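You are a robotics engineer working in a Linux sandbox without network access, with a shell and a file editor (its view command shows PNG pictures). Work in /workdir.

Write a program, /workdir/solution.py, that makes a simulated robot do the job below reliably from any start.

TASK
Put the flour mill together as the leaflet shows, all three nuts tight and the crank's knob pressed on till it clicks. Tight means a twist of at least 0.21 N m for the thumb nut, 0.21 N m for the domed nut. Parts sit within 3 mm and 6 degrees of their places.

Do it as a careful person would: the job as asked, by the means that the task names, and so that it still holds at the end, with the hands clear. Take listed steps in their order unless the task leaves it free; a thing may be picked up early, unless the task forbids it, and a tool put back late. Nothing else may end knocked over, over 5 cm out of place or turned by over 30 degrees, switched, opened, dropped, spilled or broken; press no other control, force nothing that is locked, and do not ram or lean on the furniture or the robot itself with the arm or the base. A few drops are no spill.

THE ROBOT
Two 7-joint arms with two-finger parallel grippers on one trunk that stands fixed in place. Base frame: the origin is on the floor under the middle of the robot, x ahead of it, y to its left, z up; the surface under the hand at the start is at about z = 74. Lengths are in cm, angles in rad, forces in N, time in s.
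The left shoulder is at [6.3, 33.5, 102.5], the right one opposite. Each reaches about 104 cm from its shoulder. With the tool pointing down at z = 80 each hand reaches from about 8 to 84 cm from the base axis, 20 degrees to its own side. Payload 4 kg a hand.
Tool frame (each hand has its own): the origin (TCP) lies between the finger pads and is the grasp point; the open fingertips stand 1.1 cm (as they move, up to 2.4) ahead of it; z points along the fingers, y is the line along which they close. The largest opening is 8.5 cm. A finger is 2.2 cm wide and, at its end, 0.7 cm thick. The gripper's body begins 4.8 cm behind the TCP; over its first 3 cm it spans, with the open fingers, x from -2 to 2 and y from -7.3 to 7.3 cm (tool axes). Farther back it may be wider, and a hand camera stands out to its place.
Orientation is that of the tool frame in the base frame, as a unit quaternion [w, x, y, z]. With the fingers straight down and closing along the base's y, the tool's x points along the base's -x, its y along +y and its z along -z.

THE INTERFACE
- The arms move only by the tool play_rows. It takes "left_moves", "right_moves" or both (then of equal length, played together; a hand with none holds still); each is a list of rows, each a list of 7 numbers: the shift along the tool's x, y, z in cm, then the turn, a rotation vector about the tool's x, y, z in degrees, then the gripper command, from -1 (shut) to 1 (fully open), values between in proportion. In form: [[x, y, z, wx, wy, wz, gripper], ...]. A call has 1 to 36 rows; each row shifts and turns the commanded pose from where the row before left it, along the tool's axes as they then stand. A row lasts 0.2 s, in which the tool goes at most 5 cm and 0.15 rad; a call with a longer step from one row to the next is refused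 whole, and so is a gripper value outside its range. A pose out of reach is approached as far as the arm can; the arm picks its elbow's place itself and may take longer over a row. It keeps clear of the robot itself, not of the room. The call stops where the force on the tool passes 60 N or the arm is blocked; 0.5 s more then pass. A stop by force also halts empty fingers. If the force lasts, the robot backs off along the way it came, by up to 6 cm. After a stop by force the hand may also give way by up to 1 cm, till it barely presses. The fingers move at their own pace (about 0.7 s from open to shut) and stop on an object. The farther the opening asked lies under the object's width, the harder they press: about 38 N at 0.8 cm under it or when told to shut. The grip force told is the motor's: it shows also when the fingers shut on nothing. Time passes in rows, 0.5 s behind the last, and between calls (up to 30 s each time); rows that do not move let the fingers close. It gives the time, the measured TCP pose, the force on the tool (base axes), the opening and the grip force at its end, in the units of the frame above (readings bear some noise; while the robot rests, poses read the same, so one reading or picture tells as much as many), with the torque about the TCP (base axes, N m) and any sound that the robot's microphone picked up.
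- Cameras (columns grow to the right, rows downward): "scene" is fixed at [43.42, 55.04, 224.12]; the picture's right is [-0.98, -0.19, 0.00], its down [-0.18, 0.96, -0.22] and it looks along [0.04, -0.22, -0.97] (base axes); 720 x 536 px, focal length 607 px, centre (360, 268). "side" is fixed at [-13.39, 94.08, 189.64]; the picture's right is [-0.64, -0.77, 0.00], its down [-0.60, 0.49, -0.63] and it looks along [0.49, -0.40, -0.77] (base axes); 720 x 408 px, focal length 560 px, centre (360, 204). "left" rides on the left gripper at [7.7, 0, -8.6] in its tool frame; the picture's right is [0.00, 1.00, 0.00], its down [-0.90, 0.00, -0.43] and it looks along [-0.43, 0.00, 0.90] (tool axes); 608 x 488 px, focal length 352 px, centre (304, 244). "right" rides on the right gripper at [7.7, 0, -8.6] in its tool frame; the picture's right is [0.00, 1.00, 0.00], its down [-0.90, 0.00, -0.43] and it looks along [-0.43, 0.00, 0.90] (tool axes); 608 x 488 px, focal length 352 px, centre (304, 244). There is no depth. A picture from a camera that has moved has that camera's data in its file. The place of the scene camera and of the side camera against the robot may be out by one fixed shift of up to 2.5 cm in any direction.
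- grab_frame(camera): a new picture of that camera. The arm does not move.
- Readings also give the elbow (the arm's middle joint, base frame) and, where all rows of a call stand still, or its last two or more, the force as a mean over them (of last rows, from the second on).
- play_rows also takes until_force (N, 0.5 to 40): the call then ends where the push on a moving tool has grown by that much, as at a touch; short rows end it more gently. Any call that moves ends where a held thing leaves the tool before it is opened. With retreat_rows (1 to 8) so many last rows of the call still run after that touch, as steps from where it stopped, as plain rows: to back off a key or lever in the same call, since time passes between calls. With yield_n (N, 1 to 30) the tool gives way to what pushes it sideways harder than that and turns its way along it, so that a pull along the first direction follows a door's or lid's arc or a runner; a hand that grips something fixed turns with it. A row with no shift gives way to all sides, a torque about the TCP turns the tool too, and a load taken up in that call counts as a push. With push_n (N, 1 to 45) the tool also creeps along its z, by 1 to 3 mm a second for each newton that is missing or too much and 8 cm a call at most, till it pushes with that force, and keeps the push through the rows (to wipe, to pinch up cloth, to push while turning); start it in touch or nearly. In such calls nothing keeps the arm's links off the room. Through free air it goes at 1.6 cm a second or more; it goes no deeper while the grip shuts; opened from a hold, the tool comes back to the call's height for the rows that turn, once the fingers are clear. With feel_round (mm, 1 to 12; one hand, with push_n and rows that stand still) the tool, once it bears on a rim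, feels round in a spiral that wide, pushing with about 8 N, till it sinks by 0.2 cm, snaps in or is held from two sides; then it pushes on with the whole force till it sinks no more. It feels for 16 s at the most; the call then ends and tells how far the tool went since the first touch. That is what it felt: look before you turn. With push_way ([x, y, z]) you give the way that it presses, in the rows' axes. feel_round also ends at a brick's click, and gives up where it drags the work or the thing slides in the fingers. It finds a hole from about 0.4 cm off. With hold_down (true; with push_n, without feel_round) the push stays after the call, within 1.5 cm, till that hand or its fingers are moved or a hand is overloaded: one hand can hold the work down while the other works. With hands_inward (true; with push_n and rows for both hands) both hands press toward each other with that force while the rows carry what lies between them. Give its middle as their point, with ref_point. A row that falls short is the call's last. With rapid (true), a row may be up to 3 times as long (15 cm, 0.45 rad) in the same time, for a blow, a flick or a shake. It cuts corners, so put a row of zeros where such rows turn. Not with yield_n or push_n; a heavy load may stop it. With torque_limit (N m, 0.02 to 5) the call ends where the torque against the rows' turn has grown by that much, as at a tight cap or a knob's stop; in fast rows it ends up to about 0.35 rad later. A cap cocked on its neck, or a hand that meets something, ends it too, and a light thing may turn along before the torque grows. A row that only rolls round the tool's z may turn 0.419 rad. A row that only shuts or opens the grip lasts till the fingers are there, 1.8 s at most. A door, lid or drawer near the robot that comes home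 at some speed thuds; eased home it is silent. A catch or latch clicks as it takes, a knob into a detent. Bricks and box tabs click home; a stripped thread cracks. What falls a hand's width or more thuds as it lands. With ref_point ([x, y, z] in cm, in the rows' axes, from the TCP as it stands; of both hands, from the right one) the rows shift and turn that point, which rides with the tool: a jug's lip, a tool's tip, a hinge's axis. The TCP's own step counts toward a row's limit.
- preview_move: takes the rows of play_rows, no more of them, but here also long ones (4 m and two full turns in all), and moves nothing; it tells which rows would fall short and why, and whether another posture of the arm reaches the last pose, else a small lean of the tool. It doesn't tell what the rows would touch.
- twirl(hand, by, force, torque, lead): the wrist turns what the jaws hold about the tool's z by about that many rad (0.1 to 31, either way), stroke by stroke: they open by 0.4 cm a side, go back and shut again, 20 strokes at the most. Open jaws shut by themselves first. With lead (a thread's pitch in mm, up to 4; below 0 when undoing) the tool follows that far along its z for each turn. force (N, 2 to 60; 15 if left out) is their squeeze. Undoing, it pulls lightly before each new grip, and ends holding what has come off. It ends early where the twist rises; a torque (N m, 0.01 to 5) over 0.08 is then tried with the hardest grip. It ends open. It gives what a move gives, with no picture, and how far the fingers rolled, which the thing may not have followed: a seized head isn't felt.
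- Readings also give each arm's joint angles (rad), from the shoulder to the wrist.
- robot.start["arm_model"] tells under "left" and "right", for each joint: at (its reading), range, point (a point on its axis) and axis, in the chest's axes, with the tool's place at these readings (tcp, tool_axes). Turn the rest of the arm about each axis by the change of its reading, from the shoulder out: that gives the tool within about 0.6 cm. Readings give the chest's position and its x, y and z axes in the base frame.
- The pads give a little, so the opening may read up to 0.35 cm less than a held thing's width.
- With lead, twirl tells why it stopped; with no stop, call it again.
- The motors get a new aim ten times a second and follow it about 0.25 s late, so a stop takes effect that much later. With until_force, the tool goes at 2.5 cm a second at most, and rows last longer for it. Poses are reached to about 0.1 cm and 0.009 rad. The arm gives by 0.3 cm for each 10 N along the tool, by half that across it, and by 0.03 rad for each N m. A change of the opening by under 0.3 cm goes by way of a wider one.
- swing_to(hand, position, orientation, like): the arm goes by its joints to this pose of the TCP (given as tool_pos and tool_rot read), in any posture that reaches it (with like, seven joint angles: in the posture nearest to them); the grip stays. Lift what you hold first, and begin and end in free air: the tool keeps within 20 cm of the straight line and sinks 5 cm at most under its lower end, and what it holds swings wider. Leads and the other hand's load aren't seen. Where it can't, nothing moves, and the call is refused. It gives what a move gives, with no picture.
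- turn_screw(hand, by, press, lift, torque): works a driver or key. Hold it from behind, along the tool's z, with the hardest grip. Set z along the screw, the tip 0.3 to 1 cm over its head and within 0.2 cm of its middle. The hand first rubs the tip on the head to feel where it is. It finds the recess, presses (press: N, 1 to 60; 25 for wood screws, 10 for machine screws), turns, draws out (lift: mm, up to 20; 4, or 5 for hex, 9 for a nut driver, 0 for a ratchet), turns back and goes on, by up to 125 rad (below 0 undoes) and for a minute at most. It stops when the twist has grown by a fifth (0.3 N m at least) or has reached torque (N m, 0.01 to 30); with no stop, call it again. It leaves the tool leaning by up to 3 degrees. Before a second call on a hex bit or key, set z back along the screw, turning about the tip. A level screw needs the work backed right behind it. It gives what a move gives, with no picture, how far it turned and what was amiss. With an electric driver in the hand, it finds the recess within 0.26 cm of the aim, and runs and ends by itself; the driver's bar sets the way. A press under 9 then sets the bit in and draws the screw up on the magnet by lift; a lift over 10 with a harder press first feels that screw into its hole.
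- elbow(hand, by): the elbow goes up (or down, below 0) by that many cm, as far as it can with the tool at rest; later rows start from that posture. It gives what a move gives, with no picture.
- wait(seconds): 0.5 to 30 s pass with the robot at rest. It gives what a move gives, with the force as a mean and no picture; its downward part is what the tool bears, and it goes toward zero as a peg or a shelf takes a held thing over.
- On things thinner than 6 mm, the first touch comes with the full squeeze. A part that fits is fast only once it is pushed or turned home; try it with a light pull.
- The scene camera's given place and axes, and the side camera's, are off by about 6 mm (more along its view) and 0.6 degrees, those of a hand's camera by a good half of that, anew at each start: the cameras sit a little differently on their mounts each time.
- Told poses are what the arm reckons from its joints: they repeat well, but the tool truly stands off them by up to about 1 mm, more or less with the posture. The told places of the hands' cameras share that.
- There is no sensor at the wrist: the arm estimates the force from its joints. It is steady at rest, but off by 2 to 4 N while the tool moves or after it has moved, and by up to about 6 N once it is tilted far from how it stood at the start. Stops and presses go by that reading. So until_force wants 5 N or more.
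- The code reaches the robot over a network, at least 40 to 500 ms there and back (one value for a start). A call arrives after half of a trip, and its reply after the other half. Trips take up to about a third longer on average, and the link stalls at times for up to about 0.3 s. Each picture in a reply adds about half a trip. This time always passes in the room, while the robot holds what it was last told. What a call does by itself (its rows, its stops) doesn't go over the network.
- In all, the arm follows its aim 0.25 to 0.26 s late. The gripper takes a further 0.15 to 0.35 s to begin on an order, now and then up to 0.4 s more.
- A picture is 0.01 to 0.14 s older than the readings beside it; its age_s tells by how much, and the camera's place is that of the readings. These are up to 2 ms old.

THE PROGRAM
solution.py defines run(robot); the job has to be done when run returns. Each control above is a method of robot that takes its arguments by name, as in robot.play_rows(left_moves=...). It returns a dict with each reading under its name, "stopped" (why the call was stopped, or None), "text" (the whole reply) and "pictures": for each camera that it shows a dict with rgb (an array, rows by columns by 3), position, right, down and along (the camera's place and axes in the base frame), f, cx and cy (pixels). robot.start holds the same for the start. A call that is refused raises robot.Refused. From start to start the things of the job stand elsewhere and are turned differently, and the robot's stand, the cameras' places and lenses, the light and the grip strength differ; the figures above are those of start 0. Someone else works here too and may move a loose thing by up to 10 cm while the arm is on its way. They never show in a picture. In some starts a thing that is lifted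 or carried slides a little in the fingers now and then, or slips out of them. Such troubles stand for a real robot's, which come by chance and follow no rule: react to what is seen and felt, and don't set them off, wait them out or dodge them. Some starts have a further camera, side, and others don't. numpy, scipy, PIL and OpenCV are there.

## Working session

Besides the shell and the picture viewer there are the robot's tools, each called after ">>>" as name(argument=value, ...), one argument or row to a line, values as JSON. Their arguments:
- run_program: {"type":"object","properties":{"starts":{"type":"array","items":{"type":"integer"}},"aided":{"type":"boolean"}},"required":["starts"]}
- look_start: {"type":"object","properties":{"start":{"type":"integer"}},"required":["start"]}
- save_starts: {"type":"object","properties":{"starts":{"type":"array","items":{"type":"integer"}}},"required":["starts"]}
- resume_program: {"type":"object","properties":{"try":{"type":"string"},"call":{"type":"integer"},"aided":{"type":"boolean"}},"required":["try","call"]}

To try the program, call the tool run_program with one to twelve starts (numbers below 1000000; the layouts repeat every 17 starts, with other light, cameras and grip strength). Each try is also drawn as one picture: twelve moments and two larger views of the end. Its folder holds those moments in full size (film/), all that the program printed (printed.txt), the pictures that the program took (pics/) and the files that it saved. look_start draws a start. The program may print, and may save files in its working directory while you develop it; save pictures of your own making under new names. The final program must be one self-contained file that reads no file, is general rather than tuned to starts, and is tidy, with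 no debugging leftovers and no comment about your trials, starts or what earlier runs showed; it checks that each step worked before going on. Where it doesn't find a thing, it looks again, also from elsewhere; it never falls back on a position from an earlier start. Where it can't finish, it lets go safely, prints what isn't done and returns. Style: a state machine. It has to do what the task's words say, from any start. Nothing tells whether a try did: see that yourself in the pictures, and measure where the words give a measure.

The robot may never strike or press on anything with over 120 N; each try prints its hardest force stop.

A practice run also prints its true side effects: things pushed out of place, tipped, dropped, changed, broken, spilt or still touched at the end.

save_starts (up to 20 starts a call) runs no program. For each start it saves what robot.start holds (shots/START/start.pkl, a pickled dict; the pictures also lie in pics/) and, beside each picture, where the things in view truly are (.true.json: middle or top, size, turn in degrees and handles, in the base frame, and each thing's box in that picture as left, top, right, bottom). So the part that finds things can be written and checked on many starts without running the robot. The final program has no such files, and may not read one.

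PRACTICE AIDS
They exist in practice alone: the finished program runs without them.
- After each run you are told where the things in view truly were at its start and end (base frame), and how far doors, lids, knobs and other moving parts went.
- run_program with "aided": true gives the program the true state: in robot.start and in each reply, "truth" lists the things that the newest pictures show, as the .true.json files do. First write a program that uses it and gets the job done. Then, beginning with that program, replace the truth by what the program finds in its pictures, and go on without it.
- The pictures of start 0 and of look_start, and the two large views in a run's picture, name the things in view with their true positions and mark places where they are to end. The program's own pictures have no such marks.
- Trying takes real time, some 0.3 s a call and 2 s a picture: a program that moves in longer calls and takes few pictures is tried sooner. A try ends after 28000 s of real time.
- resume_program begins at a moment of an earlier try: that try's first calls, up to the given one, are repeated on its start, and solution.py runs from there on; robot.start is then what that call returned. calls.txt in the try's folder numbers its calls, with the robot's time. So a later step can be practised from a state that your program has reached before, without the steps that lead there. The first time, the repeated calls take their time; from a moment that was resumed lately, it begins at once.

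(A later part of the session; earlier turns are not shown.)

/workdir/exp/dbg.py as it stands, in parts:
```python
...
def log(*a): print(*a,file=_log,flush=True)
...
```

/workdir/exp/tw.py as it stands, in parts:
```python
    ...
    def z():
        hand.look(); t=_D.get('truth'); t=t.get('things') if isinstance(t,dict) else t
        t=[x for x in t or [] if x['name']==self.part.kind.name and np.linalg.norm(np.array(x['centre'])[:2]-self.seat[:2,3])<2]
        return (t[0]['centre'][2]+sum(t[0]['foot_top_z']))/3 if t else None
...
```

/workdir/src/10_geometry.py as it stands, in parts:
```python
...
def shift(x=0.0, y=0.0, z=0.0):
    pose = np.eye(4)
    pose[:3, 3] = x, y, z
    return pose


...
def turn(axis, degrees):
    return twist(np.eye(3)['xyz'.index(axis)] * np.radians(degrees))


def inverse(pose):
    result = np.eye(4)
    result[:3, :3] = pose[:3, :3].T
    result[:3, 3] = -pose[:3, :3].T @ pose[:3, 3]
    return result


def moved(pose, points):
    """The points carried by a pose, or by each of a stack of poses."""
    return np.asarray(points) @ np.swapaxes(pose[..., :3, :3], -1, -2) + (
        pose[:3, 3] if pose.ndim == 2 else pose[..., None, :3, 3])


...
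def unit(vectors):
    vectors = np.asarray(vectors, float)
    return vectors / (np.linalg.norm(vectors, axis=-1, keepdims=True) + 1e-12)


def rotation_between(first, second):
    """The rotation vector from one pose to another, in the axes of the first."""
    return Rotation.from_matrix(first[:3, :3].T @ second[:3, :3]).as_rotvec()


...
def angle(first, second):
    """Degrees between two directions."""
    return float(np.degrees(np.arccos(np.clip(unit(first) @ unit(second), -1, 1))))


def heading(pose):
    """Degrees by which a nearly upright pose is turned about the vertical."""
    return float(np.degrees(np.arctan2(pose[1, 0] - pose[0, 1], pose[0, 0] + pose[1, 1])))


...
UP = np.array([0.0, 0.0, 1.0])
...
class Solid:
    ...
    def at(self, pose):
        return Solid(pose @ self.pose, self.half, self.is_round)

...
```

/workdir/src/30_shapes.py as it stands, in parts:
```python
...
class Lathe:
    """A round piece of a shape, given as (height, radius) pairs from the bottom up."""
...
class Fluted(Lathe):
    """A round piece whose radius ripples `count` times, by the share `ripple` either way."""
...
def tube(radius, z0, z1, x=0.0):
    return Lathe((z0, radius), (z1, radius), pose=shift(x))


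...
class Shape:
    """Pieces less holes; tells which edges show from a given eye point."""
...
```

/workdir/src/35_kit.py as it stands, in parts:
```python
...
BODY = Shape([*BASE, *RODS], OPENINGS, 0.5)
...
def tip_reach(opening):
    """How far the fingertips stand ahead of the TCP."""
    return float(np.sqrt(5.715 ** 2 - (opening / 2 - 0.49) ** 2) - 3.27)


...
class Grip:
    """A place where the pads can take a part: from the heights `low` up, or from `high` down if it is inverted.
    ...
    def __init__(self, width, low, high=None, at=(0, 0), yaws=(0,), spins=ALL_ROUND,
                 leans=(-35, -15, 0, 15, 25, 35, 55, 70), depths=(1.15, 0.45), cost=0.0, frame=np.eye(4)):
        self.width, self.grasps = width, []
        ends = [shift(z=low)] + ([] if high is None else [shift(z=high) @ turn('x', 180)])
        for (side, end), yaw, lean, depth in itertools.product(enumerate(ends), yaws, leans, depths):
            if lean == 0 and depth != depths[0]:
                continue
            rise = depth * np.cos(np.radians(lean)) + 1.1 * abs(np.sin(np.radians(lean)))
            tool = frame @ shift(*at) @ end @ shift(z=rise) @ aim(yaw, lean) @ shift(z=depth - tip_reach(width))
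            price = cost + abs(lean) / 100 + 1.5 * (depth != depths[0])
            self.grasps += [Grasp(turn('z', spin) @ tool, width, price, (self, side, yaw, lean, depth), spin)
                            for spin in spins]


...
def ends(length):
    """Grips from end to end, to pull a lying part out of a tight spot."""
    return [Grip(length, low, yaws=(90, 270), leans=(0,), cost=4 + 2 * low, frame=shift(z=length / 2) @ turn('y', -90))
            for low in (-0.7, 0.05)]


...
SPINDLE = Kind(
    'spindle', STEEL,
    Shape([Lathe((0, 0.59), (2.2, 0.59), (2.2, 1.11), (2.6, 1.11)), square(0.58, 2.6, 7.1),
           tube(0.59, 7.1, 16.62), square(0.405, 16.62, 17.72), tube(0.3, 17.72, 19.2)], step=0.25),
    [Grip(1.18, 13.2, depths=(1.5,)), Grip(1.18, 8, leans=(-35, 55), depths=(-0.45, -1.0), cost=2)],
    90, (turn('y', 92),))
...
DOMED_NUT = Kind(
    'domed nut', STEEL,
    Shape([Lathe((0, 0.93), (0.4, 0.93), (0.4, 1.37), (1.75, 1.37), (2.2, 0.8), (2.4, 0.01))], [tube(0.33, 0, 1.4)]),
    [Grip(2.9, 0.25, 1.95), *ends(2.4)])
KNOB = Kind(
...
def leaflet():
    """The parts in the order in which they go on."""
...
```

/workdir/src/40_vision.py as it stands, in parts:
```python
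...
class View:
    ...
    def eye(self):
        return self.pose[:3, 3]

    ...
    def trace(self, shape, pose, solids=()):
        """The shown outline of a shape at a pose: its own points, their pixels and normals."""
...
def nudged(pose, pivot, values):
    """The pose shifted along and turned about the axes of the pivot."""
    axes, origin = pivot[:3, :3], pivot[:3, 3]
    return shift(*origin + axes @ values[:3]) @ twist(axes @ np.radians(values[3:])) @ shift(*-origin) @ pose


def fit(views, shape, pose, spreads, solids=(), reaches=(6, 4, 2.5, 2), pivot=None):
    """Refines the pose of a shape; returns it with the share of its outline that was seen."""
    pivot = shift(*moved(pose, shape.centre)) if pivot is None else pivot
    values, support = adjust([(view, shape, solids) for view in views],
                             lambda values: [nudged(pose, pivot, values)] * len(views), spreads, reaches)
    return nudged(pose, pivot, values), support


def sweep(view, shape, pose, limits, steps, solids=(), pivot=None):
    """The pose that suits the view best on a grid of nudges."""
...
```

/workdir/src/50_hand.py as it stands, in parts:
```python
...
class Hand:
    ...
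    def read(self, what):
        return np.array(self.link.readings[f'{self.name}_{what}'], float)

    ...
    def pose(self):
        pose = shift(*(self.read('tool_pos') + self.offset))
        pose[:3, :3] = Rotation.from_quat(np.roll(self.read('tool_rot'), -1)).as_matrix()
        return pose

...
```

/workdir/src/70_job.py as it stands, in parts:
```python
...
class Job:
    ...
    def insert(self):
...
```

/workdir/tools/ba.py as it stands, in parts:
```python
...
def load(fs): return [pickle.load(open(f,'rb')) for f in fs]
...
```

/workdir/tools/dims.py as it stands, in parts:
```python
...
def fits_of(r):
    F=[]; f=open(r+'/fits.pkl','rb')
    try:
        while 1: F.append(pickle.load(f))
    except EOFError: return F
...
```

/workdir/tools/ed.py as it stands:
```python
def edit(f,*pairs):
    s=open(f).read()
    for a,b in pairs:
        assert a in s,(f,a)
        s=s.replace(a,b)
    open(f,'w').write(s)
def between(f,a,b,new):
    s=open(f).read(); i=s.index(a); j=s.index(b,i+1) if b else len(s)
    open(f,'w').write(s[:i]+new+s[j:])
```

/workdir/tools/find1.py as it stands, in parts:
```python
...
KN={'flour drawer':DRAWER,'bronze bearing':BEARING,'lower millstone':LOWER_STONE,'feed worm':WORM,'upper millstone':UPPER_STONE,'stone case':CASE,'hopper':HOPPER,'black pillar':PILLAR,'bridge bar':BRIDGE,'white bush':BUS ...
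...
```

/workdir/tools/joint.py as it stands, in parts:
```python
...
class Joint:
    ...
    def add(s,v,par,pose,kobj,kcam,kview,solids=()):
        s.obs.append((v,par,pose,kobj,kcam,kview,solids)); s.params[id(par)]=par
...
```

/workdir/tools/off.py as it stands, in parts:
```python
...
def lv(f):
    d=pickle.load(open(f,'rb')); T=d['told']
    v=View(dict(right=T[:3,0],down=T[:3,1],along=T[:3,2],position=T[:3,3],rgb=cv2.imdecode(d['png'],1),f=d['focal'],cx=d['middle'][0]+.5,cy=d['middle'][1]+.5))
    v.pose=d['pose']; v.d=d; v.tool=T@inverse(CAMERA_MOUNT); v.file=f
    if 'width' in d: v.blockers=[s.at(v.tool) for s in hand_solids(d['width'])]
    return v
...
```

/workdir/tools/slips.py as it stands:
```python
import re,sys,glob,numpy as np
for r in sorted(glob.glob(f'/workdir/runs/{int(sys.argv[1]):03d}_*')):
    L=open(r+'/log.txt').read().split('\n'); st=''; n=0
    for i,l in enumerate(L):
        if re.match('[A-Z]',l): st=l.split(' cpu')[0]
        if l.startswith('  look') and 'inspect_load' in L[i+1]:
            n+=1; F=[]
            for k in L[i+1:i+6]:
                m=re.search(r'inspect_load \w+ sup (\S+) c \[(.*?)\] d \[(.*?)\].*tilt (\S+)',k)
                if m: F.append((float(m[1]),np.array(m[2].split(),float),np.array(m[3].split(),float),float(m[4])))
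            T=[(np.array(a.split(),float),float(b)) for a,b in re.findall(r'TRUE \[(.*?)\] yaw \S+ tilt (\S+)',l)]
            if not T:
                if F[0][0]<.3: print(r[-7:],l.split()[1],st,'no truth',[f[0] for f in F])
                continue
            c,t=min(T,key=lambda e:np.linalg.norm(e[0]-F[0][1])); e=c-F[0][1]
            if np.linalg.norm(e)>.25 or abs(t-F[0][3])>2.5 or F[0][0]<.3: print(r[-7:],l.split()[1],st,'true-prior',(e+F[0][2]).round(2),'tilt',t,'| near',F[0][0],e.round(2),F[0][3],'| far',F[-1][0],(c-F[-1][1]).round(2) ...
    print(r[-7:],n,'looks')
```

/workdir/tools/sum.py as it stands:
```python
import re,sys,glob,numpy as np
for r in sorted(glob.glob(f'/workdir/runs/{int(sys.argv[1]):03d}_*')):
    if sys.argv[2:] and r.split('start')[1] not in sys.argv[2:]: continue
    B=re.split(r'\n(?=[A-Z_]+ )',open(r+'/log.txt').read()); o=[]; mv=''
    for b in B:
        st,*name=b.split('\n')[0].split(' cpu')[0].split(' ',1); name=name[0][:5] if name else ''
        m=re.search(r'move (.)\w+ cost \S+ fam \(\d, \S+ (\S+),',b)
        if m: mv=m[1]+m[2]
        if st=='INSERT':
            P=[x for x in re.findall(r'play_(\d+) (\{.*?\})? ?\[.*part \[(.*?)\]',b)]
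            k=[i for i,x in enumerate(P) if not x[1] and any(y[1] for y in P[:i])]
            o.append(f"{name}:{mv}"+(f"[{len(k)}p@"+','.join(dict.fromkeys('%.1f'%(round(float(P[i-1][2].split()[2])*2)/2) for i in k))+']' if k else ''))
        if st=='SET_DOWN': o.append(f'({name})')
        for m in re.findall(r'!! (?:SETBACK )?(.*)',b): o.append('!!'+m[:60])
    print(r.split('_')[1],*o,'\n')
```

View /workdir/v/a.png

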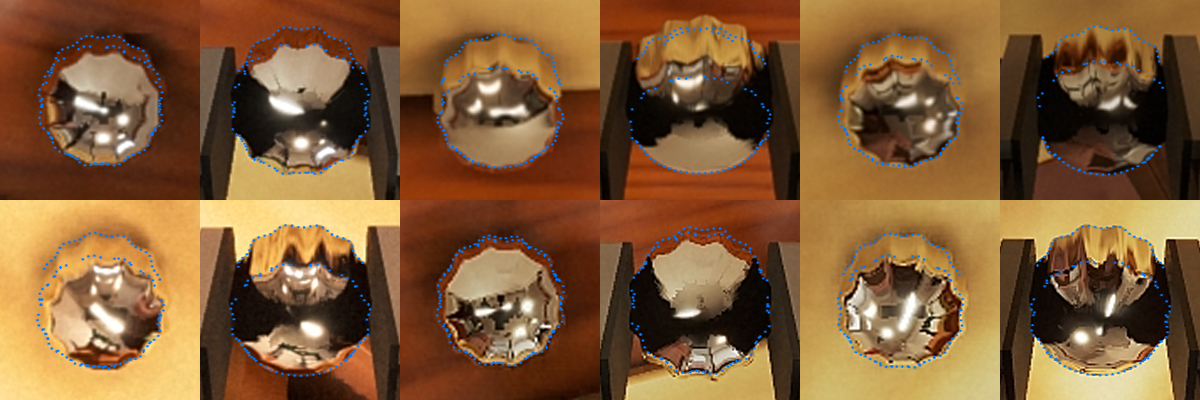

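```bash
cd /workdir && python tools/sum.py 10; python tools/sum.py 11; python tools/slips.py 10 | cut -c1-200; python tools/slips.py 11 | cut -c1-200 | head -40
```

```text
start1 drawe:l0 drawe:l0 beari:l15 spind:l0 (lower) lower:r55 !!carry feed worm swing_to was refused: it found no way there; 

start12 !!the right arm has no clear way !!swing_to was refused: it found no way there; nothing moved !!swing_to was refused: it found no way there; nothing moved !!swing_to was refused: it found no way there; nothing moved !!swing_to was refused: it found no way there; nothing moved !!swing_to was refused: it found no way there; nothing moved !!swing_to was refused: it found no way there; nothing moved !!swing_to was refused: it found no way there; nothing moved !!swing_to was refused: it found no way there; nothing moved !!swing_to was refused: it found no way there; nothing moved !!swing_to was refused: it found no way there; nothing moved !!swing_to was refused: it found no way there; nothing moved !!swing_to was refused: it found no way there; nothing moved !!swing_to was refused: it found no way there; nothing moved !!swing_to was refused: it found no way there; nothing moved !!swing_to was refused: it found no way there; nothing moved !!swing_to was refused: it found no way there; nothing moved !!swing_to was refused: it found no way there; nothing moved 

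start16 !!swing_to was refused: it found no way there; nothing moved !!swing_to was refused: it found no way there; nothing moved !!swing_to was refused: it found no way there; nothing moved !!swing_to was refused: it found no way there; nothing moved !!swing_to was refused: it found no way there; nothing moved !!swing_to was refused: it found no way there; nothing moved !!pick hopper the fingers missed it !!hopper the fingers missed it !!pillar swing_to was refused: it found no way there; nothing  

start3 (feed ) drawe:l0 drawe:l0 beari:l15 spind:l0 !!approach lower millstone it is no longer where it was lower:l-35 feed :r-35[30p@97.5] !!insert feed worm it does not go on 

start5 (thumb) drawe:l15 drawe:l15 beari:l35 spind:l15 (lower) lower:r55 feed :l-35[30p@97.5] !!insert feed worm it does not go on 

start1 drawe:l0 drawe:l0 beari:l15 spind:l0[30p@81.5,81.0] !!insert spindle it does not go on (spind) !!set_down spindle it does not sit in the fingers as it should (spind) !!set_down spindle it does not sit in the fingers as it should (spind) !!set_down spindle it does not sit in the fingers as it should (spind) !!set_down spindle it does not sit in the fingers as it should (spind) !!set_down spindle it does not sit in the fingers as it should 

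start11 beari:l0 spind:l0 pilla:l0 pilla:l0 bridg:l0[1p@95.0] bush:l0 thumb:l0 (thumb) thumb:l0 crank:l0 (domed) domed:l0 knob:l15 

start14 beari:l0 spind:l0 pilla:l0[1p@95.0] pilla:l0[5p@95.0] bridg:l0[11p@95.0] bush:l0 thumb:l0 thumb:l0 crank:l0 domed:l0 knob:l0 !!release knob the left hand was held up !!search knob it is nowhere to be seen !!search knob it is nowhere to be seen !!search knob it is nowhere to be seen 

start3 (feed ) drawe:l0 drawe:l0 beari:l15 spind:l0 lower:l-35 feed :r-35 upper:l-35[41p@88.0,85.5] !!insert upper millstone it does not go on (upper) upper:r55 !!carry stone case the left arm was held up stone:l-35[4p@85.5] !!pick hopper the fingers met something hoppe:l-35 pilla:l0[3p@95.0] pilla:l0 bridg:l0 bush:l0 thumb:l0 thumb:l0 (crank) crank:l15[10p@99.5,99.0] !!insert crank play_rows was refused: row 3 steps farther than (crank) !!set_down crank it does not sit in the fingers as it should (crank) !!set_down crank it does not sit in the fingers as it should (crank) crank:l0[10p@99.0] !!insert crank play_rows was refused: row 3 steps farther than (crank) !!set_down crank it does not sit in the fingers as it should (crank) !!set_down crank it does not sit in the fingers as it should 

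start4 drawe:l0 drawe:l15 beari:l25 spind:l0 lower:l-35 feed :l-35 (upper) upper:l-35 stone:l-35[30p@87.0,86.5] !!insert stone case it does not go on (stone) stone:l-35 hoppe:l-35 pilla:l0 pilla:l-15 bridg:l0[30p@94.5,94.0] !!insert bridge bar it does not go on (bridg) bridg:l0 bush:l0 (thumb) thumb:l0 thumb:l0 (crank) crank:l0 !!steady domed nut the other hand missed the crank !!recover domed nut there is no room to set it down !!recover domed nut there is no room to set it down !!recover domed nut there is no room to set it down !!recover domed nut there is no room to set it down !!recover domed nut there is no room to set it down 

start5 (thumb) beari:l35 spind:l15 pilla:l15[1p@95.0] pilla:l15 bridg:l0[3p@95.0] bush:l-15 thumb:l0 thumb:l0 crank:l0 (domed) domed:l0 knob:l15 !!release knob the left hand was held up !!search knob it is nowhere to be seen !!search knob it is nowhere to be seen !!search knob it is nowhere to be seen 

_start1 13 looks
start12 v69 PICK domed nut no truth [0.2, 0.2, 0.43]
start12 15 looks
start16 8 looks
_start3 v36 PICK spindle true-prior [ 0.15 -0.18  0.02] tilt 0.0 | near 0.55 [ 0.24 -0.12  0.02] 0.3 | far 0.42 [0.1  0.   0.71] 3.2
_start3 v45 PICK lower millstone true-prior [ 0.09 -0.46  0.04] tilt 0.0 | near 0.36 [ 0.14 -0.66  0.04] 0.1 | far 0.75 [ 0.21 -0.42 -0.1 ] 0.3
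_start3 v46 CARRY lower millstone true-prior [-0.04 -0.37 -0.03] tilt 0.0 | near 0.83 [-0.03 -0.38 -0.03] 0.3 | far 0.84 [-0.05 -0.38 -0.03] 0.3
_start3 14 looks
_start5 v47 PICK feed worm true-prior [-0.13 -0.17  0.07] tilt 0.0 | near 0.37 [-0.18 -0.27  0.07] 0.1 | far 0.47 [-0.11 -0.12 -0.03] 0.8
_start5 v48 CARRY feed worm true-prior [-0.28 -0.03  0.04] tilt 0.0 | near 0.45 [-0.28 -0.05  0.04] 0.2 | far 0.48 [-0.82 -0.15  0.28] 13.4
_start5 16 looks
_start1 v34 CARRY spindle true-prior [-1.52 -0.3   0.2 ] tilt 23.0 | near 0.09 [-1.51 -0.32  0.2 ] 0.2 | far 0.47 [ 0.48  0.22 -0.77] 15.5
_start1 v35 SET_DOWN spindle true-prior [ 2.39  0.77 -0.24] tilt 22.0 | near 0.17 [ 2.39  0.77 -0.24] 0.1 | far 0.15 [3.76 1.19 0.02] 15.2
_start1 v36 SET_DOWN spindle true-prior [ 2.38  0.77 -0.21] tilt 22.0 | near 0.17 [ 2.37  0.77 -0.21] 0.1 | far 0.15 [3.7  1.16 0.08] 14.8
_start1 v37 SET_DOWN spindle true-prior [ 2.37  0.77 -0.21] tilt 22.0 | near 0.19 [ 2.35  0.77 -0.21] 0.1 | far 0.16 [3.7  1.17 0.07] 14.9
_start1 v38 SET_DOWN spindle true-prior [ 2.37  0.78 -0.21] tilt 22.0 | near 0.16 [ 2.37  0.77 -0.21] 0.1 | far 0.15 [3.71 1.16 0.07] 14.9
_start1 v39 SET_DOWN spindle true-prior [ 2.38  0.78 -0.21] tilt 22.0 | near 0.19 [ 2.37  0.77 -0.21] 0.1 | far 0.16 [3.71 1.17 0.06] 15.0
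_start1 13 looks
start11 v70 PICK domed nut no truth [0.27, 0.27, 0.53]
start11 26 looks
start14 v67 PICK domed nut no truth [0.18, 0.18, 0.43]
start14 22 looks
_start3 v40 PICK lower millstone true-prior [ 0.08 -0.32  0.08] tilt 0.0 | near 0.12 [ 0.05 -0.46  0.08] 0.1 | far 0.78 [ 0.2  -0.38 -0.05] 0.1
_start3 v41 CARRY lower millstone true-prior [ 0.   -0.34  0.08] tilt 0.0 | near 0.8 [ 0.   -0.34  0.08] 0.2 | far 0.82 [-0.03 -0.34  0.09] 0.2
_start3 v48 PICK upper millstone true-prior [ 0.2  -0.39  0.06] tilt 0.0 | near 0.41 [ 0.29 -0.56  0.06] 0.1 | far 0.47 [ 0.31 -0.22 -0.12] 0.1
_start3 v49 CARRY upper millstone true-prior [-0.3  -0.36  0.11] tilt 0.0 | near 0.5 [-0.35 -0.39  0.11] 0.1 | far 0.66 [-0.01 -0.35 -0.05] 0.3
_start3 v50 SET_DOWN upper millstone true-prior [ 0.18 -0.66 -0.07] tilt 9.0 | near 0.3 [ 0.16 -0.59 -0.07] 0.1 | far 0.8 [ 0.22 -0.24 -0.03] 9.1
_start3 v56 PICK stone case true-prior [ 0.22 -0.01  0.02] tilt 0.0 | near 0.5 [0.26 0.13 0.02] 0.1 | far 0.45 [0.9  0.19 0.01] 0.7
_start3 v62 PICK stone case true-prior [0.17 0.25 0.08] tilt 0.0 | near 0.46 [0.11 0.33 0.08] 0.1 | far 0.51 [ 0.44  0.7  -0.02] 0.3
_start3 v63 CARRY stone case true-prior [-0.04 -0.44  0.04] tilt 2.0 | near 0.66 [ 0.04 -0.4   0.04] 0.2 | far 0.43 [-0.22 -0.69  0.53] 8.8
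_start3 v71 PICK hopper true-prior [ 0.21 -0.18  0.02] tilt 1.0 | near 0.23 [ 0.25 -0.22  0.02] 0.1 | far 0.58 [ 0.19 -0.38 -0.16] 0.1
_start3 v72 CARRY hopper true-prior [ 0.13 -0.3  -0.03] tilt 1.0 | near 0.6 [ 0.14 -0.31 -0.03] 0.3 | far 0.6 [ 0.13 -0.3  -0.04] 0.4
_start3 v84 CARRY bridge bar true-prior [ 0.19 -0.14 -0.32] tilt 3.0 | near 0.33 [ 0.17 -0.1  -0.32] 0.2 | far 0.83 [ 0.2  -0.16 -0.01] 3.2
_start3 v88 CARRY bush true-prior [ 0.13 -0.15  0.14] tilt 3.0 | near 0.6 [ 0.16 -0.15  0.14] 0.4 | far 0.61 [ 0.16 -0.1   0.1 ] 0.2
_start3 v91 PICK thumb nut true-prior [-0.01 -0.21  0.1 ] tilt 0.0 | near 0.64 [ 0.11 -0.25  0.1 ] 0.1 | far 0.38 [ 0.02 -0.94  0.9 ] 4.5
_start3 v100 PICK thumb nut true-prior [ 0.06 -0.17  0.03] tilt 0.0 | near 0.53 [ 0.08 -0.28  0.03] 0.1 | far 0.45 [-0.4  -0.7   0.75] 1.6
_start3 v109 PICK crank true-prior [ 0.1  -0.11  0.14] tilt 16.0 | near 0.66 [ 0.2  -0.12  0.11] 16.2 | far 0.45 [ 0.38 -0.21  0.88] 19.6
_start3 v110 SET_DOWN crank true-prior [ 0.13 -0.2   0.25] tilt 0.0 | near 0.66 [ 0.15 -0.19  0.25] 0.2 | far 0.67 [ 0.16 -0.19  0.18] 0.3
_start3 v114 SET_DOWN crank true-prior [ 0.29  0.04 -0.37] tilt 15.0 | near 0.18 [ 0.34  0.05 -0.37] 0.3 | far 0.69 [0.01 0.05 0.14] 15.6
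_start3 v115 SET_DOWN crank true-prior [ 0.34 -0.04 -0.4 ] tilt 15.0 | near 0.13 [ 0.36 -0.03 -0.4 ] 0.3 | far 0.7 [ 0.07 -0.04  0.1 ] 15.5
_start3 v116 SET_DOWN crank true-prior [ 0.31 -0.07 -0.38] tilt 15.0 | near 0.21 [ 0.38 -0.09 -0.38] 0.3 | far 0.69 [ 0.04 -0.06  0.12] 15.5
_start3 v119 CARRY crank true-prior [ 0.12 -0.22  0.09] tilt 0.0 | near 0.63 [ 0.14 -0.22  0.09] 0.1 | far 0.62 [ 0.14 -0.22  0.08] 0.2
_start3 v120 SET_DOWN crank true-prior [ 0.49 -0.02 -0.64] tilt 22.0 | near 0.19 [ 0.53 -0.05 -0.64] 0.1 | far 0.42 [ 0.32 -0.04 -0.23] 16.9
_start3 v121 SET_DOWN crank true-prior [ 0.46 -0.03 -0.67] tilt 22.0 | near 0.17 [ 0.48 -0.07 -0.67] 0.2 | far 0.41 [ 0.29 -0.05 -0.24] 17.2
_start3 47 looks
_start4 v48 PICK upper millstone true-prior [ 0.04 -0.26  0.1 ] tilt 0.0 | near 0.63 [ 0.   -0.39  0.1 ] 0.0 | far 0.79 [ 0.07 -0.15 -0.06] 0.4
_start4 v49 CARRY upper millstone true-prior [-0.2  -0.12  0.14] tilt 0.0 | near 0.64 [-0.19 -0.11  0.14] 0.2 | far 0.79 [ 0.05 -0.07 -0.01] 0.3
_start4 v60 PICK hopper true-prior [0.23 0.04 0.07] tilt 1.0 | near 0.27 [ 0.21 -0.05  0.07] 0.0 | far 0.61 [ 0.12 -0.18 -0.07] 0.0
_start4 v74 SET_DOWN bridge bar true-prior [ 0.14 -0.06  0.28] tilt 3.0 | near 0.53 [ 0.22 -0.07  0.28] 0.1 | far 0.83 [ 0.16 -0.07  0.07] 2.9
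_start4 45 looks
_start5 v69 PICK domed nut no truth [0.26, 0.26, 0.53]
```

```bash
cd /workdir && cat > tools/nudge.py <<'E'
import sys,glob,pickle,numpy as np,re
for r in sorted(sum((glob.glob(f'runs/{int(a):03d}_*') for a in sys.argv[1:]),[])):
    known={}; cur={}; st=''
    for l in open(r+'/log.txt'):
        if re.match('[A-Z_]+ ',l): st=l.split(' cpu')[0]
        m=re.match(r'  look v(\d+)',l)
        if m: cur[int(m[1])]=st
    o=[]; touched=set()
    for f in sorted(glob.glob(r+'/v*.pkl')):
        d=pickle.load(open(f,'rb')); n=int(f[-7:-4]); st=cur.get(n,'')
        if st.startswith('PICK'): touched.add(st[5:])
        for t in d.get('truth') or []:
            c=np.array(t['centre']); K=known.setdefault(t['name'],[])
            two=t['name'] in('flour drawer','black pillar','thumb nut')
            dd=min([np.linalg.norm(c-k) for k in K],default=99)
            if dd>.5:
                if len(K)>=1+two and not any(x in t['name'] for x in touched): o.append(f"v{n} {st}: {t['name']} {dd:.1f}")
                K.append(c)
    print(r[5:],o)
E
python tools/nudge.py 10 11; grep -h -A12 '^INSERT knob' runs/011_start11/log.txt | cut -c1-170; grep -h -A8 '^INSERT domed' runs/011_start11/log.txt runs/011_start5/log.txt | grep TOUCH | cut -c1-170
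```

```text
010_start1 []
010_start12 []
010_start16 []
010_start3 ['v39 APPROACH lower millstone: lower millstone 6.2']
010_start5 []
011_start1 []
011_start11 []
011_start14 ['v72 TIGHTEN domed nut\n: flour drawer 0.5']
011_start3 ['v66 SEARCH hopper: hopper 8.4']
011_start4 []
011_start5 []
INSERT knob cpu 63
  #425 1332s l play_3  [  0.01  -9.23 107.09] F [-1  0  1] w 2.85 part [ -0.02  -9.64 103.35]  
  #426 1333s l play_2  [  0.04  -9.2  105.62] F [2 0 3] w 2.85 part [  0.02  -9.62 101.88]  
  #427 1334s l play_2  [  0.05  -9.2  105.12] F [0 0 2] w 2.85 part [  0.01  -9.62 101.38]  
  #428 1336s l play_4 {'until_force': 7.0} [  0.06  -9.19 104.37] F [0 0 1] w 2.85 part [  0.04  -9.61 100.63]  
  #429 1337s l play_4 {'until_force': 7.0} [  0.03  -9.21 103.68] F [-1 -1  1] w 2.85 part [-0.01 -9.63 99.94]  
  #430 1339s l play_4 {'until_force': 7.0} [  0.07  -9.2  102.91] F [1 0 2] w 2.85 part [ 0.03 -9.62 99.17]  
  #431 1340s l play_4 {'until_force': 7.0} [  0.07  -9.22 102.28] F [ 0 -1  4] w 2.85 part [ 0.04 -9.61 98.54]  
PRESS knob cpu 64
  #432 1343s l play_10 {'push_n': 12} [  0.09  -9.28 102.11] F [-1 -3 12] w 2.85 part [ 0.08 -9.69 98.37]  {'heard': 'snap'}
  #433 1346s l play_10 {'push_n': 22} [  0.19  -9.35 101.99] F [ 1 -2 23] w 2.8 part [ 0.21 -9.77 98.25]  
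  #434 1349s l play_10 {'push_n': 35} [ 0.16 -9.33 98.14] F [-4  0 25] w 2.67 part [ 0.19 -9.75 94.4 ]  
  #435 1350s l play_2  [ 0.12 -9.32 98.13] F [-4 -1 24] w 2.67 part [ 0.15 -9.73 94.39]  
  #392 1079s l play_4 {'until_force': 7.0} [ -0.01  -0.5  101.98] F [ 0 -1  2] w 2.75 part [ 0.01 -0.22 99.5 ] TOUCH 
  #393 1081s l play_4 {'until_force': 7.0} [ -0.01  -0.51 101.98] F [ 1 -2  2] w 2.75 part [ 0.01 -0.23 99.5 ] TOUCH 
  #395 1128s l play_3 {'until_force': 7.0} [  0.03  -0.02 101.92] F [2 1 1] w 2.95 part [ 0.06  0.06 99.31] TOUCH 
```

```bash
cd /workdir && python - <<'E'
exec(open('tools/ed.py').read())
edit('src/35_kit.py',("""    Shape([Lathe((0, 0.93), (0.4, 0.93), (0.4, 1.37), (1.75, 1.37), (2.2, 0.8), (2.4, 0.01))], [tube(0.33, 0, 1.4)]),
    [Grip(2.9, 0.25, 1.95), *ends(2.4)])""","""    Shape([tube(0.93, 0, 0.4), Fluted(12, 0.035, (0.4, 1.38), (1.75, 1.38)),
           Lathe((1.65, 1.33), (1.85, 1.31), (2.05, 1.19), (2.25, 0.8), (2.42, 0.01))], [tube(0.33, 0, 1.4)], 0.15),
    [Grip(2.9, 0.25, 1.95, spins=range(15, 360, 30)), *ends(2.4)], 30, (turn('y', 90) @ turn('z', 15),))"""),
("price = cost + abs(lean) / 100 + 1.5 * (depth != depths[0])","price = cost + max(lean / 100, -lean / 12) + 1.5 * (depth != depths[0])"))
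E
cat > tools/bench.py <<'E'
"""in-hand fit benchmark"""
from dims import *
import time
from find1 import KN
NAME={v:k for k,v in KN.items()}; NAME[SPINDLE]='spindle'
def cases(runs):
    C=[]
    for r in sorted(sum((glob.glob(f'runs/{a:03d}_*') for a in runs),[])):
        seen=set()
        for n,state,who,sh,p0,p,s in fits_of(r):
            if who in('inspect_load','fit_held') and n not in seen:
                seen.add(n); v=lv(f'{r}/v{n:03d}.pkl'); k=globals()[sh]
                p0=p0.copy(); p0[:3,:3]=Rotation.from_matrix(p0[:3,:3]).as_matrix()
                T=[t for t in v.d['truth'] or [] if k.name in t['name']]; c=moved(p0,k.shape.centre)
                t=min(T,key=lambda t:np.linalg.norm(t['centre']-c),default=None)
                if t and np.linalg.norm(t['centre']-c)>4: t=None
                C.append((r[6:8]+'_'+r.split('start')[1],n,state,k,v,p0,t))
    return C
def pivot_of(v,pose):
    across = unit(np.cross(v.tool[:3, 1], pose[:3, 2] + 0.001 * v.tool[:3, 2]))
    pivot = shift(*moved(v.tool, [0, 0, tip_reach(v.d['width']) - 1]))
    pivot[:3, :3] = np.c_[across, v.tool[:3, 1], np.cross(across, v.tool[:3, 1])]
    return pivot
def hyps(v,k,p):
    pv=pivot_of(v,p); S=k.shape; spin={0:.01,30:4,90:2}.get(k.period,.7); sw=15*(k.period==30)
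    tight=(.08,.06,.07,.3,.6,spin); wide=(.2,.06,.2,.5,3,spin)
    H=[fit([v],S,p,tight,(),(4,3,2),pv)]
    H.append(fit([v],S,sweep(v,S,p,(.41,.11,.11,0,0,sw),(.05,5),(),pv),tight,(),(3,2,2),pv))
    H.append(fit([v],S,sweep(v,S,max(H,key=lambda e:e[1])[0],(.51,0,.51,0,6,0),(.1,min(3,15/S.size)),(),pv),wide,(),(4,3,2,2),pv))
    H.append(max((fit([v],S,sweep(v,S,nudged(p,pv,[0,0,0,0,t,0]),(1.21,0,1.21,0,6,sw*.67),(.1,min(5,24/S.size)),(),pv),wide,(),(5,3,2,2),pv) for t in range(-36,37,12)),key=lambda e:e[1]))
    return H,pv
if __name__=='__main__':
    C=cases([10,11]); h=int(sys.argv[1]); R=[]; t0=time.time()
    for r,n,state,k,v,p,t in C[h::2]:
        H,pv=hyps(v,k,p); R.append((r,n,state,k.name,p,pv,t,H,k.shape.centre))
    pickle.dump(R,open(f'/tmp/bench{h}.pkl','wb')); print(len(R),time.time()-t0)
E
export OMP_NUM_THREADS=1 OPENBLAS_NUM_THREADS=1; python tools/bench.py 0 & python tools/bench.py 1; wait
cat > /tmp/b2.py <<'E'
import sys; sys.path.insert(0,'tools')
from off import *
R=sorted(pickle.load(open('/tmp/bench0.pkl','rb'))+pickle.load(open('/tmp/bench1.pkl','rb')),key=lambda e:e[:2])
np.set_printoptions(precision=2)
def d(p,q,pv): D=inverse(pv)@q@inverse(p)@pv; return '%.2f,%.2f,%.0f'%(D[0,3],D[2,3],np.degrees(rotation_between(np.eye(4),D))[1])
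lo={}
for r,n,st,k,p,pv,t,H,c in R:
    s=[h[1] for h in H]; lo.setdefault(k,[]).append(round(max(s[:3])*100))
    if max(s[2:])>max(s[:2])+.035: print(r,n,st[:4],k[:7],np.array(s),*[d(p,h[0],pv) for h in H[1:]],'| tilt',round(angle(p[:3,2],UP)),t and t['tilt'],'dz',t and round(t['centre'][2]-moved(p,c)[2],2))
for k,v in lo.items(): print(k,sorted(v)[:4],np.median(v))
E
python /tmp/b2.py
```

```text
122 92.31648516654968
123 98.59842681884766
10_1 29 pick bearing [0.72 0.72 0.79 0.72] 0.04,0.12,-0 -0.03,0.20,-1 0.05,0.29,5 | tilt 0 0 dz -0.03
10_1 30 carr bearing [0.68 0.7  0.75 0.75] -0.02,0.08,-0 -0.10,0.16,-1 0.01,0.28,6 | tilt 0 0 dz -0.02
10_12 58 pick bush [0.63 0.63 0.68 0.69] 0.03,-0.05,0 0.04,-0.03,2 0.08,-0.09,3 | tilt 0 0 dz -0.0
10_12 69 pick domed n [0.59 0.59 0.62 0.64] -0.09,-0.03,0 -0.09,0.03,2 -0.10,0.04,2 | tilt 0 None dz None
10_16 25 pick bearing [0.69 0.69 0.71 0.74] -0.00,-0.05,0 0.06,-0.12,1 -0.04,0.25,6 | tilt 0 0 dz 0.01
10_16 51 pick pillar [0.39 0.46 0.7  0.52] 0.21,-0.09,-0 0.18,-0.07,-1 0.49,-0.28,0 | tilt 1 2 dz 0.02
10_3 37 carr spindle [0.59 0.6  0.66 0.65] -0.01,-0.02,-0 0.34,-0.32,1 0.30,-0.29,1 | tilt 0 1 dz 0.0
11_1 29 pick bearing [0.65 0.65 0.73 0.74] -0.00,0.07,-0 -0.03,0.26,4 -0.02,0.24,4 | tilt 0 0 dz 0.03
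11_1 30 carr bearing [0.71 0.7  0.79 0.79] -0.05,0.07,-0 -0.18,0.24,-1 -0.18,0.24,-1 | tilt 0 0 dz 0.03
11_1 34 carr spindle [0.11 0.13 0.18 0.68] -0.40,-0.10,0 -0.87,-0.58,3 -0.27,-0.26,-23 | tilt 0 23 dz 0.2
11_1 35 set_ spindle [0.16 0.19 0.22 0.65] -0.08,-0.09,-0 -0.31,-0.03,4 -0.85,-0.46,23 | tilt 0 22 dz -0.24
11_1 36 set_ spindle [0.16 0.19 0.22 0.66] -0.08,-0.09,-0 -0.32,-0.04,4 -0.85,-0.46,23 | tilt 0 22 dz -0.21
11_1 37 set_ spindle [0.19 0.2  0.21 0.65] -0.10,-0.10,0 -0.30,-0.26,7 -0.85,-0.45,23 | tilt 0 22 dz -0.21
11_1 38 set_ spindle [0.17 0.22 0.21 0.65] -0.14,0.01,0 -0.27,-0.26,6 -0.85,-0.45,23 | tilt 0 22 dz -0.21
11_1 39 set_ spindle [0.18 0.2  0.21 0.64] -0.17,0.10,0 -0.31,-0.07,4 -0.84,-0.45,23 | tilt 0 22 dz -0.21
11_11 21 pick bearing [0.56 0.59 0.64 0.62] 0.06,-0.05,0 -0.04,-0.08,-4 -0.02,-0.11,-4 | tilt 0 0 dz -0.01
11_11 22 carr bearing [0.6  0.59 0.61 0.65] 0.01,0.01,0 -0.03,-0.08,-4 -0.08,0.01,-4 | tilt 0 0 dz -0.02
11_11 34 carr pillar [0.72 0.73 0.75 0.78] -0.02,0.04,0 0.09,-0.10,1 0.26,-0.28,1 | tilt 0 1 dz -0.0
11_11 41 pick bush [0.61 0.61 0.69 0.69] 0.04,-0.01,0 0.02,0.01,3 0.03,-0.00,2 | tilt 0 0 dz -0.03
11_11 42 carr bush [0.58 0.57 0.67 0.67] 0.02,-0.05,0 0.05,-0.08,3 0.06,-0.08,3 | tilt 0 0 dz -0.01
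11_11 70 pick domed n [0.28 0.32 0.43 0.64] 0.16,0.10,-0 -0.39,0.43,-3 -0.29,0.30,-11 | tilt 9 None dz None
11_11 71 set_ domed n [0.3  0.36 0.45 0.46] -0.01,-0.11,0 0.32,-0.40,-0 0.06,0.03,-17 | tilt 0 None dz None
11_11 73 pick domed n [0.17 0.43 0.46 0.5 ] 0.33,-0.10,0 0.28,-0.05,3 0.20,0.05,4 | tilt 0 None dz None
11_11 83 pick knob [0.71 0.68 0.68 0.75] -0.07,-0.08,0 -0.07,-0.07,1 -0.10,0.13,-16 | tilt 0 None dz None
11_11 84 carr knob [0.65 0.65 0.65 0.71] -0.00,0.01,0 0.01,-0.03,1 0.10,0.28,-29 | tilt 0 None dz None
11_14 26 carr spindle [0.58 0.59 0.65 0.64] 0.10,-0.11,-0 0.18,-0.23,-0 0.26,-0.30,0 | tilt 0 1 dz -0.07
11_14 41 pick bush [0.56 0.56 0.6  0.65] 0.02,-0.01,0 0.01,-0.01,-1 0.07,-0.05,4 | tilt 0 0 dz 0.03
11_14 42 carr bush [0.59 0.63 0.68 0.68] 0.16,-0.11,0 0.09,-0.05,2 0.09,-0.06,2 | tilt 0 0 dz -0.04
11_14 69 carr domed n [0.39 0.46 0.57 0.57] 0.14,-0.12,-0 0.29,-0.25,-6 0.26,-0.22,-5 | tilt 0 None dz None
11_14 76 pick knob [0.73 0.72 0.79 0.74] -0.01,-0.07,0 -0.16,0.10,-2 -0.05,-0.03,-0 | tilt 0 None dz None
11_14 77 carr knob [0.7  0.69 0.74 0.75] 0.02,-0.02,0 -0.12,0.12,-2 -0.17,0.18,-3 | tilt 0 None dz None
11_3 33 carr bearing [0.65 0.63 0.67 0.71] 0.07,-0.05,0 0.14,-0.15,1 0.06,0.16,7 | tilt 0 1 dz 0.02
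11_3 36 pick spindle [0.48 0.57 0.67 0.48] 0.10,-0.00,0 0.31,-0.22,1 1.25,0.50,7 | tilt 0 0 dz -0.02
11_3 37 carr spindle [0.65 0.66 0.72 0.69] 0.05,-0.00,0 0.25,-0.21,1 0.36,-0.33,1 | tilt 0 0 dz 0.04
11_3 50 set_ upper m [0.3  0.3  0.49 0.8 ] -0.24,0.05,0 -0.09,-0.43,-4 -0.55,-0.07,-9 | tilt 0 9 dz -0.07
11_3 71 pick hopper [0.26 0.68 0.77 0.65] 0.21,0.10,-0 0.21,0.02,-0 0.21,0.12,0 | tilt 0 1 dz 0.02
11_3 72 carr hopper [0.64 0.66 0.77 0.77] 0.03,-0.05,0 0.02,-0.15,-0 0.02,-0.14,-0 | tilt 0 1 dz -0.03
11_3 84 carr bridge  [0.67 0.47 0.83 0.82] -0.02,-0.18,-0 -0.02,-0.12,-3 -0.02,-0.12,-3 | tilt 0 3 dz -0.32
11_3 87 pick bush [0.31 0.45 0.55 0.51] 0.14,-0.11,0 0.08,-0.07,3 0.12,-0.12,3 | tilt 0 0 dz -0.01
11_3 100 pick thumb n [0.57 0.67 0.71 0.41] 0.15,-0.11,0 0.16,-0.11,1 1.20,-1.22,-40 | tilt 0 0 dz 0.03
11_3 114 set_ crank [0.12 0.25 0.31 0.69] 0.16,0.06,-0 0.12,-0.07,-2 -0.25,-0.35,-16 | tilt 0 15 dz -0.37
11_3 115 set_ crank [0.12 0.26 0.33 0.7 ] 0.16,0.06,-0 0.11,-0.07,-2 -0.25,-0.35,-16 | tilt 0 15 dz -0.4
11_3 116 set_ crank [0.18 0.26 0.32 0.7 ] 0.20,0.02,-0 0.11,-0.08,-2 -0.25,-0.35,-16 | tilt 0 15 dz -0.38
11_3 120 set_ crank [0.18 0.22 0.26 0.71] 0.20,0.11,-0 0.08,0.28,-7 -0.21,-0.49,-22 | tilt 0 22 dz -0.64
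11_3 121 set_ crank [0.19 0.24 0.27 0.71] 0.20,0.11,-0 0.09,0.29,-7 -0.21,-0.49,-22 | tilt 0 22 dz -0.67
11_4 54 set_ stone c [0.6  0.59 0.74 0.74] 0.05,-0.04,1 0.05,-0.01,3 0.04,-0.01,3 | tilt 0 2 dz 0.05
11_4 57 carr stone c [0.56 0.56 0.66 0.67] 0.04,-0.02,-0 0.06,-0.00,1 0.06,-0.00,2 | tilt 0 0 dz 0.05
11_4 60 pick hopper [0.37 0.73 0.77 0.76] 0.20,0.08,-0 0.19,0.04,-0 0.20,0.05,-0 | tilt 0 1 dz 0.07
11_4 74 set_ bridge  [0.71 0.61 0.83 0.83] 0.04,0.13,0 0.05,0.04,3 0.05,0.04,3 | tilt 0 3 dz 0.28
11_4 80 pick bush [0.61 0.6  0.71 0.71] -0.02,0.00,0 0.02,-0.04,3 0.02,-0.04,3 | tilt 0 0 dz -0.01
11_4 81 carr bush [0.6  0.61 0.67 0.61] 0.03,-0.03,0 0.03,-0.01,3 -0.06,0.06,-2 | tilt 0 0 dz 0.03
11_5 49 carr thumb n [0.65 0.64 0.7  0.63] -0.06,0.04,0 -0.09,0.12,3 -0.25,0.32,4 | tilt 0 1 dz -0.04
11_5 74 carr domed n [0.52 0.53 0.57 0.56] -0.03,0.10,-0 -0.10,0.16,-6 -0.16,0.22,-7 | tilt 0 None dz None
drawer [52, 60, 61, 62] 66.0
bearing [61, 64, 65, 66] 71.5
spindle [18, 21, 21, 22] 64.0
lower millstone [70, 74, 78, 79] 80.5
feed worm [54, 55, 55, 56] 61.0
upper millstone [49, 56, 71, 74] 79.0
stone case [66, 72, 73, 74] 76.5
hopper [77, 77, 77, 77] 77.0
pillar [70, 72, 72, 72] 76.0
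bridge bar [77, 79, 81, 82] 82.0
bush [46, 52, 55, 60] 67.0
thumb nut [60, 62, 65, 65] 71.0
crank [26, 27, 31, 32] 64.5
domed nut [43, 45, 46, 46] 55.5
knob [65, 66, 71, 74] 74.0
```

```bash
cd /workdir && cat >> src/40_vision.py <<'E'


def fit_held(view, kind, pose, pads, solids, is_known):
    """Refines the pose of a part between the pads, where it may have slid, or turned about their axis.

    The more of a change a fit takes, the better it has to be borne out.
    """
    shape, closing = kind.shape, view.tool[:3, 1]
    across = unit(np.cross(closing, pose[:3, 2] + 0.001 * view.tool[:3, 2]))
    pivot = shift(*pads)
    pivot[:3, :3] = np.c_[across, closing, np.cross(across, closing)]
    spin, flutes = {0: 0.01, 30: 4, 90: 2}.get(kind.period, 0.7), 15 * (kind is DOMED_NUT)
    step, doubt = min(5.0, 24 / shape.size), 0.05 if shape.size > 6.5 else 0.12

    def tried(guess, slide, tilt, handicap):
        found, support = fit([view], shape, guess, (slide, 0.06, slide, 0.3, tilt, spin), solids, (4, 3, 2, 2), pivot)
        return support - handicap, found, support

    def swept(start, limits, steps):
        return sweep(view, shape, start, limits, steps, solids, pivot)

    trials = [tried(pose, 0.07, 0.6, 0),
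              tried(swept(pose, (0.41, 0.11, 0.11, 0, 0, flutes), (0.05, 5)), 0.07, 0.6, 0.03),
              tried(swept(pose, (0.31, 0, 0.11, 0, 6, flutes), (0.1, step / 2)), 0.08, 2.5, doubt)]
    trials += [tried(swept(nudged(pose, pivot, [0, 0, 0, 0, tilt, 0]), (1.3, 0, 1.3, 0, 6, flutes / 1.5), (0.1, step)),
                     0.2, 3, doubt + 0.07) for tilt in range(-48, 49, 12)]
    if is_known:
        support = fit([view], shape, pose, np.ones(6), solids, ())[1]
        trials.append((support + 0.04, pose, support))
    return max(trials, key=lambda trial: trial[0])[1:]
E
cat > tools/bench2.py <<'E'
from bench import *
C=cases([10,11]); h=int(sys.argv[1]); held=None; np.set_printoptions(precision=2); out=[]
runs=sorted({c[0] for c in C})[h::2]
for r,n,state,k,v,p,t in C:
    if r not in runs: continue
    if state!='pick': p=v.tool@held
    p,s=fit_held(v,k,p,moved(v.tool,[0,0,tip_reach(v.d['width'])-1]),(),state!='pick'); held=inverse(v.tool)@p
    if state!='carry' or not t: continue
    m=v.d['mill']; m=shift(*m[:2,3])@turn('z',heading(m))
    T=v.d['truth']; sol=[q.at(p) for q in k.shape.solids]
    for q in leaflet():
        c=moved(m@q.seat,q.kind.shape.centre)
        if any(q.kind.name in x['name'] and np.linalg.norm(x['centre']-c)<1 for x in T): sol+=[z.at(m@q.seat) for z in q.kind.shape.solids]
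    o=None
    for j in list(range(n,0,-1))+list(range(n,n+5)):
        try: TT=pickle.load(open(v.file[:-7]+'%03d.pkl'%j,'rb'))['truth'] or []
        except FileNotFoundError: continue
        B=[x for x in TT if 'bearing' in x['name'] and np.linalg.norm(x['centre']-moved(m,[0,0,81.8]))<1]
        if B: o=np.array(B[0]['centre'])-[0,0,81.8]; break
    if o is None: continue
    E=[]
    for sz in (1e-4,.1):
        mm,sm=fit([v],BODY,m,(.15,.15,sz,1e-4,1e-4,.3),sol,(5,3,2,2),m)
        E.append(moved(p,k.shape.centre)-mm[:3,3]-(t['centre']-o))
    out.append((r,n,k.name,s,sm,len(v.trace(BODY,m,sol)[0]),mm[2,3],*E,n-j))
pickle.dump(out,open(f'/tmp/bench{h}.pkl','wb'))
E
export OMP_NUM_THREADS=1 OPENBLAS_NUM_THREADS=1; python tools/bench2.py 0 & python tools/bench2.py 1; wait
cat > /tmp/b3.py <<'E'
import pickle,numpy as np
np.set_printoptions(precision=2,suppress=True,linewidth=200)
R=sorted(pickle.load(open('/tmp/bench0.pkl','rb'))+pickle.load(open('/tmp/bench1.pkl','rb')),key=lambda e:e[:2])
for k in dict.fromkeys(r[2] for r in R):
    Q=[r for r in R if r[2]==k]; f=lambda x:np.round(np.array(x)*100).astype(int)
    print(k,'sup',f([min(r[3] for r in Q),min(r[4] for r in Q)]),'n',min(r[5] for r in Q),'z',f([r[6] for r in Q]),'\n  fixed',f([np.hypot(*r[7][:2]) for r in Q]),'free',f([np.hypot(*r[8][:2]) for r in Q]),'ez',f([r[8][2] for r in Q]))
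E
python /tmp/b3.py
```

```text
bearing sup [59 34] n 148 z [ 4 -7  3  4  3  0  4 -1  3] 
  fixed [ 7  4  5  4  2  6 28  4  2] free [ 8  6  4  5  2  6 25  4  2] ez [ 6  3 -9 -5 -1  0 -6  6 -8]
spindle sup [54 57] n 169 z [ 1 -3  0  1  5 -1  0  7 -1] 
  fixed [ 3 18  6 21  4  8 14  1  2] free [ 3 18  6 20  5  7 14  8  1] ez [ 0 -6 -1 20  1 -6 -3  1 12]
lower millstone sup [67 49] n 174 z [-3 10  6  5  2] 
  fixed [ 6 21 11  9  7] free [ 6 30 11 17  9] ez [ -9  -9  -5 -12   0]
feed worm sup [54 70] n 183 z [-4  4  0  3] 
  fixed [ 3 15  3 12] free [ 5 18  3 14] ez [ 5  1  5 -3]
pillar sup [70 71] n 142 z [3 7 8 3 0 0 4 4 4 1] 
  fixed [ 9 12 23  4 16 31 14 12  1  7] free [10 13 25  4 16 31 13 13  3  7] ez [ -8 -17 -20   2  -4  -2 -10 -17 -10  -3]
bridge bar sup [75 65] n 68 z [ 6  0  3 -1 10  1] 
  fixed [13  5 17  7  4  9] free [13  5 19  7  8  9] ez [ -5  -7   0 -11 -15  -1]
bush sup [46 68] n 161 z [ 4  2 -1 -3  8] 
  fixed [ 9  9 20  4 29] free [10  9 20  3 30] ez [ -2  -9 -10   1 -10]
thumb nut sup [58 69] n 115 z [ 2  8  3  2 -2  0  3  6  2  5] 
  fixed [12  9  5 16  7 21  4  4  4 10] free [11 10  6 16  7 21  4  4  5 10] ez [ -3 -12 -10 -16 -12 -13  -5 -11   3  -3]
crank sup [62 15] n 67 z [ 9  7 -2  0  3  8] 
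  fixed [ 9 14 68 75 78 15] free [ 9 15 68 75 78 15] ez [-11 -12  -9  -7  -6  -7]
upper millstone sup [70 51] n 180 z [ 7 -9  2] 
  fixed [16 18  5] free [23 17  7] ez [-11   1  -3]
stone case sup [73 63] n 113 z [4 0 0] 
  fixed [26 10 15] free [29 10 15] ez [-9  0 -5]
hopper sup [77 73] n 67 z [0 1] 
  fixed [15  9] free [15  8] ez [-2 -1]
```

```bash
cd /workdir && tail -32 src/40_vision.py | head -8 && grep -n "Fluted\|price =" src/35_kit.py && mkdir -p old && cp -r src old/src_ctx5
```

```text
    far = fit([view], shape, guess, wider, solids, (5, 3, 2, 2), pivot)
    return far if far[1] > near[1] + 0.06 else near


def fit_held(view, kind, pose, pads, solids, is_known):
    """Refines the pose of a part between the pads, where it may have slid, or turned about their axis.

    The more of a change a fit takes, the better it has to be borne out.
78:            price = cost + max(lean / 100, -lean / 12) + 1.5 * (depth != depths[0])
167:    Shape([tube(0.93, 0, 0.4), Fluted(12, 0.035, (0.4, 1.38), (1.75, 1.38)),
```

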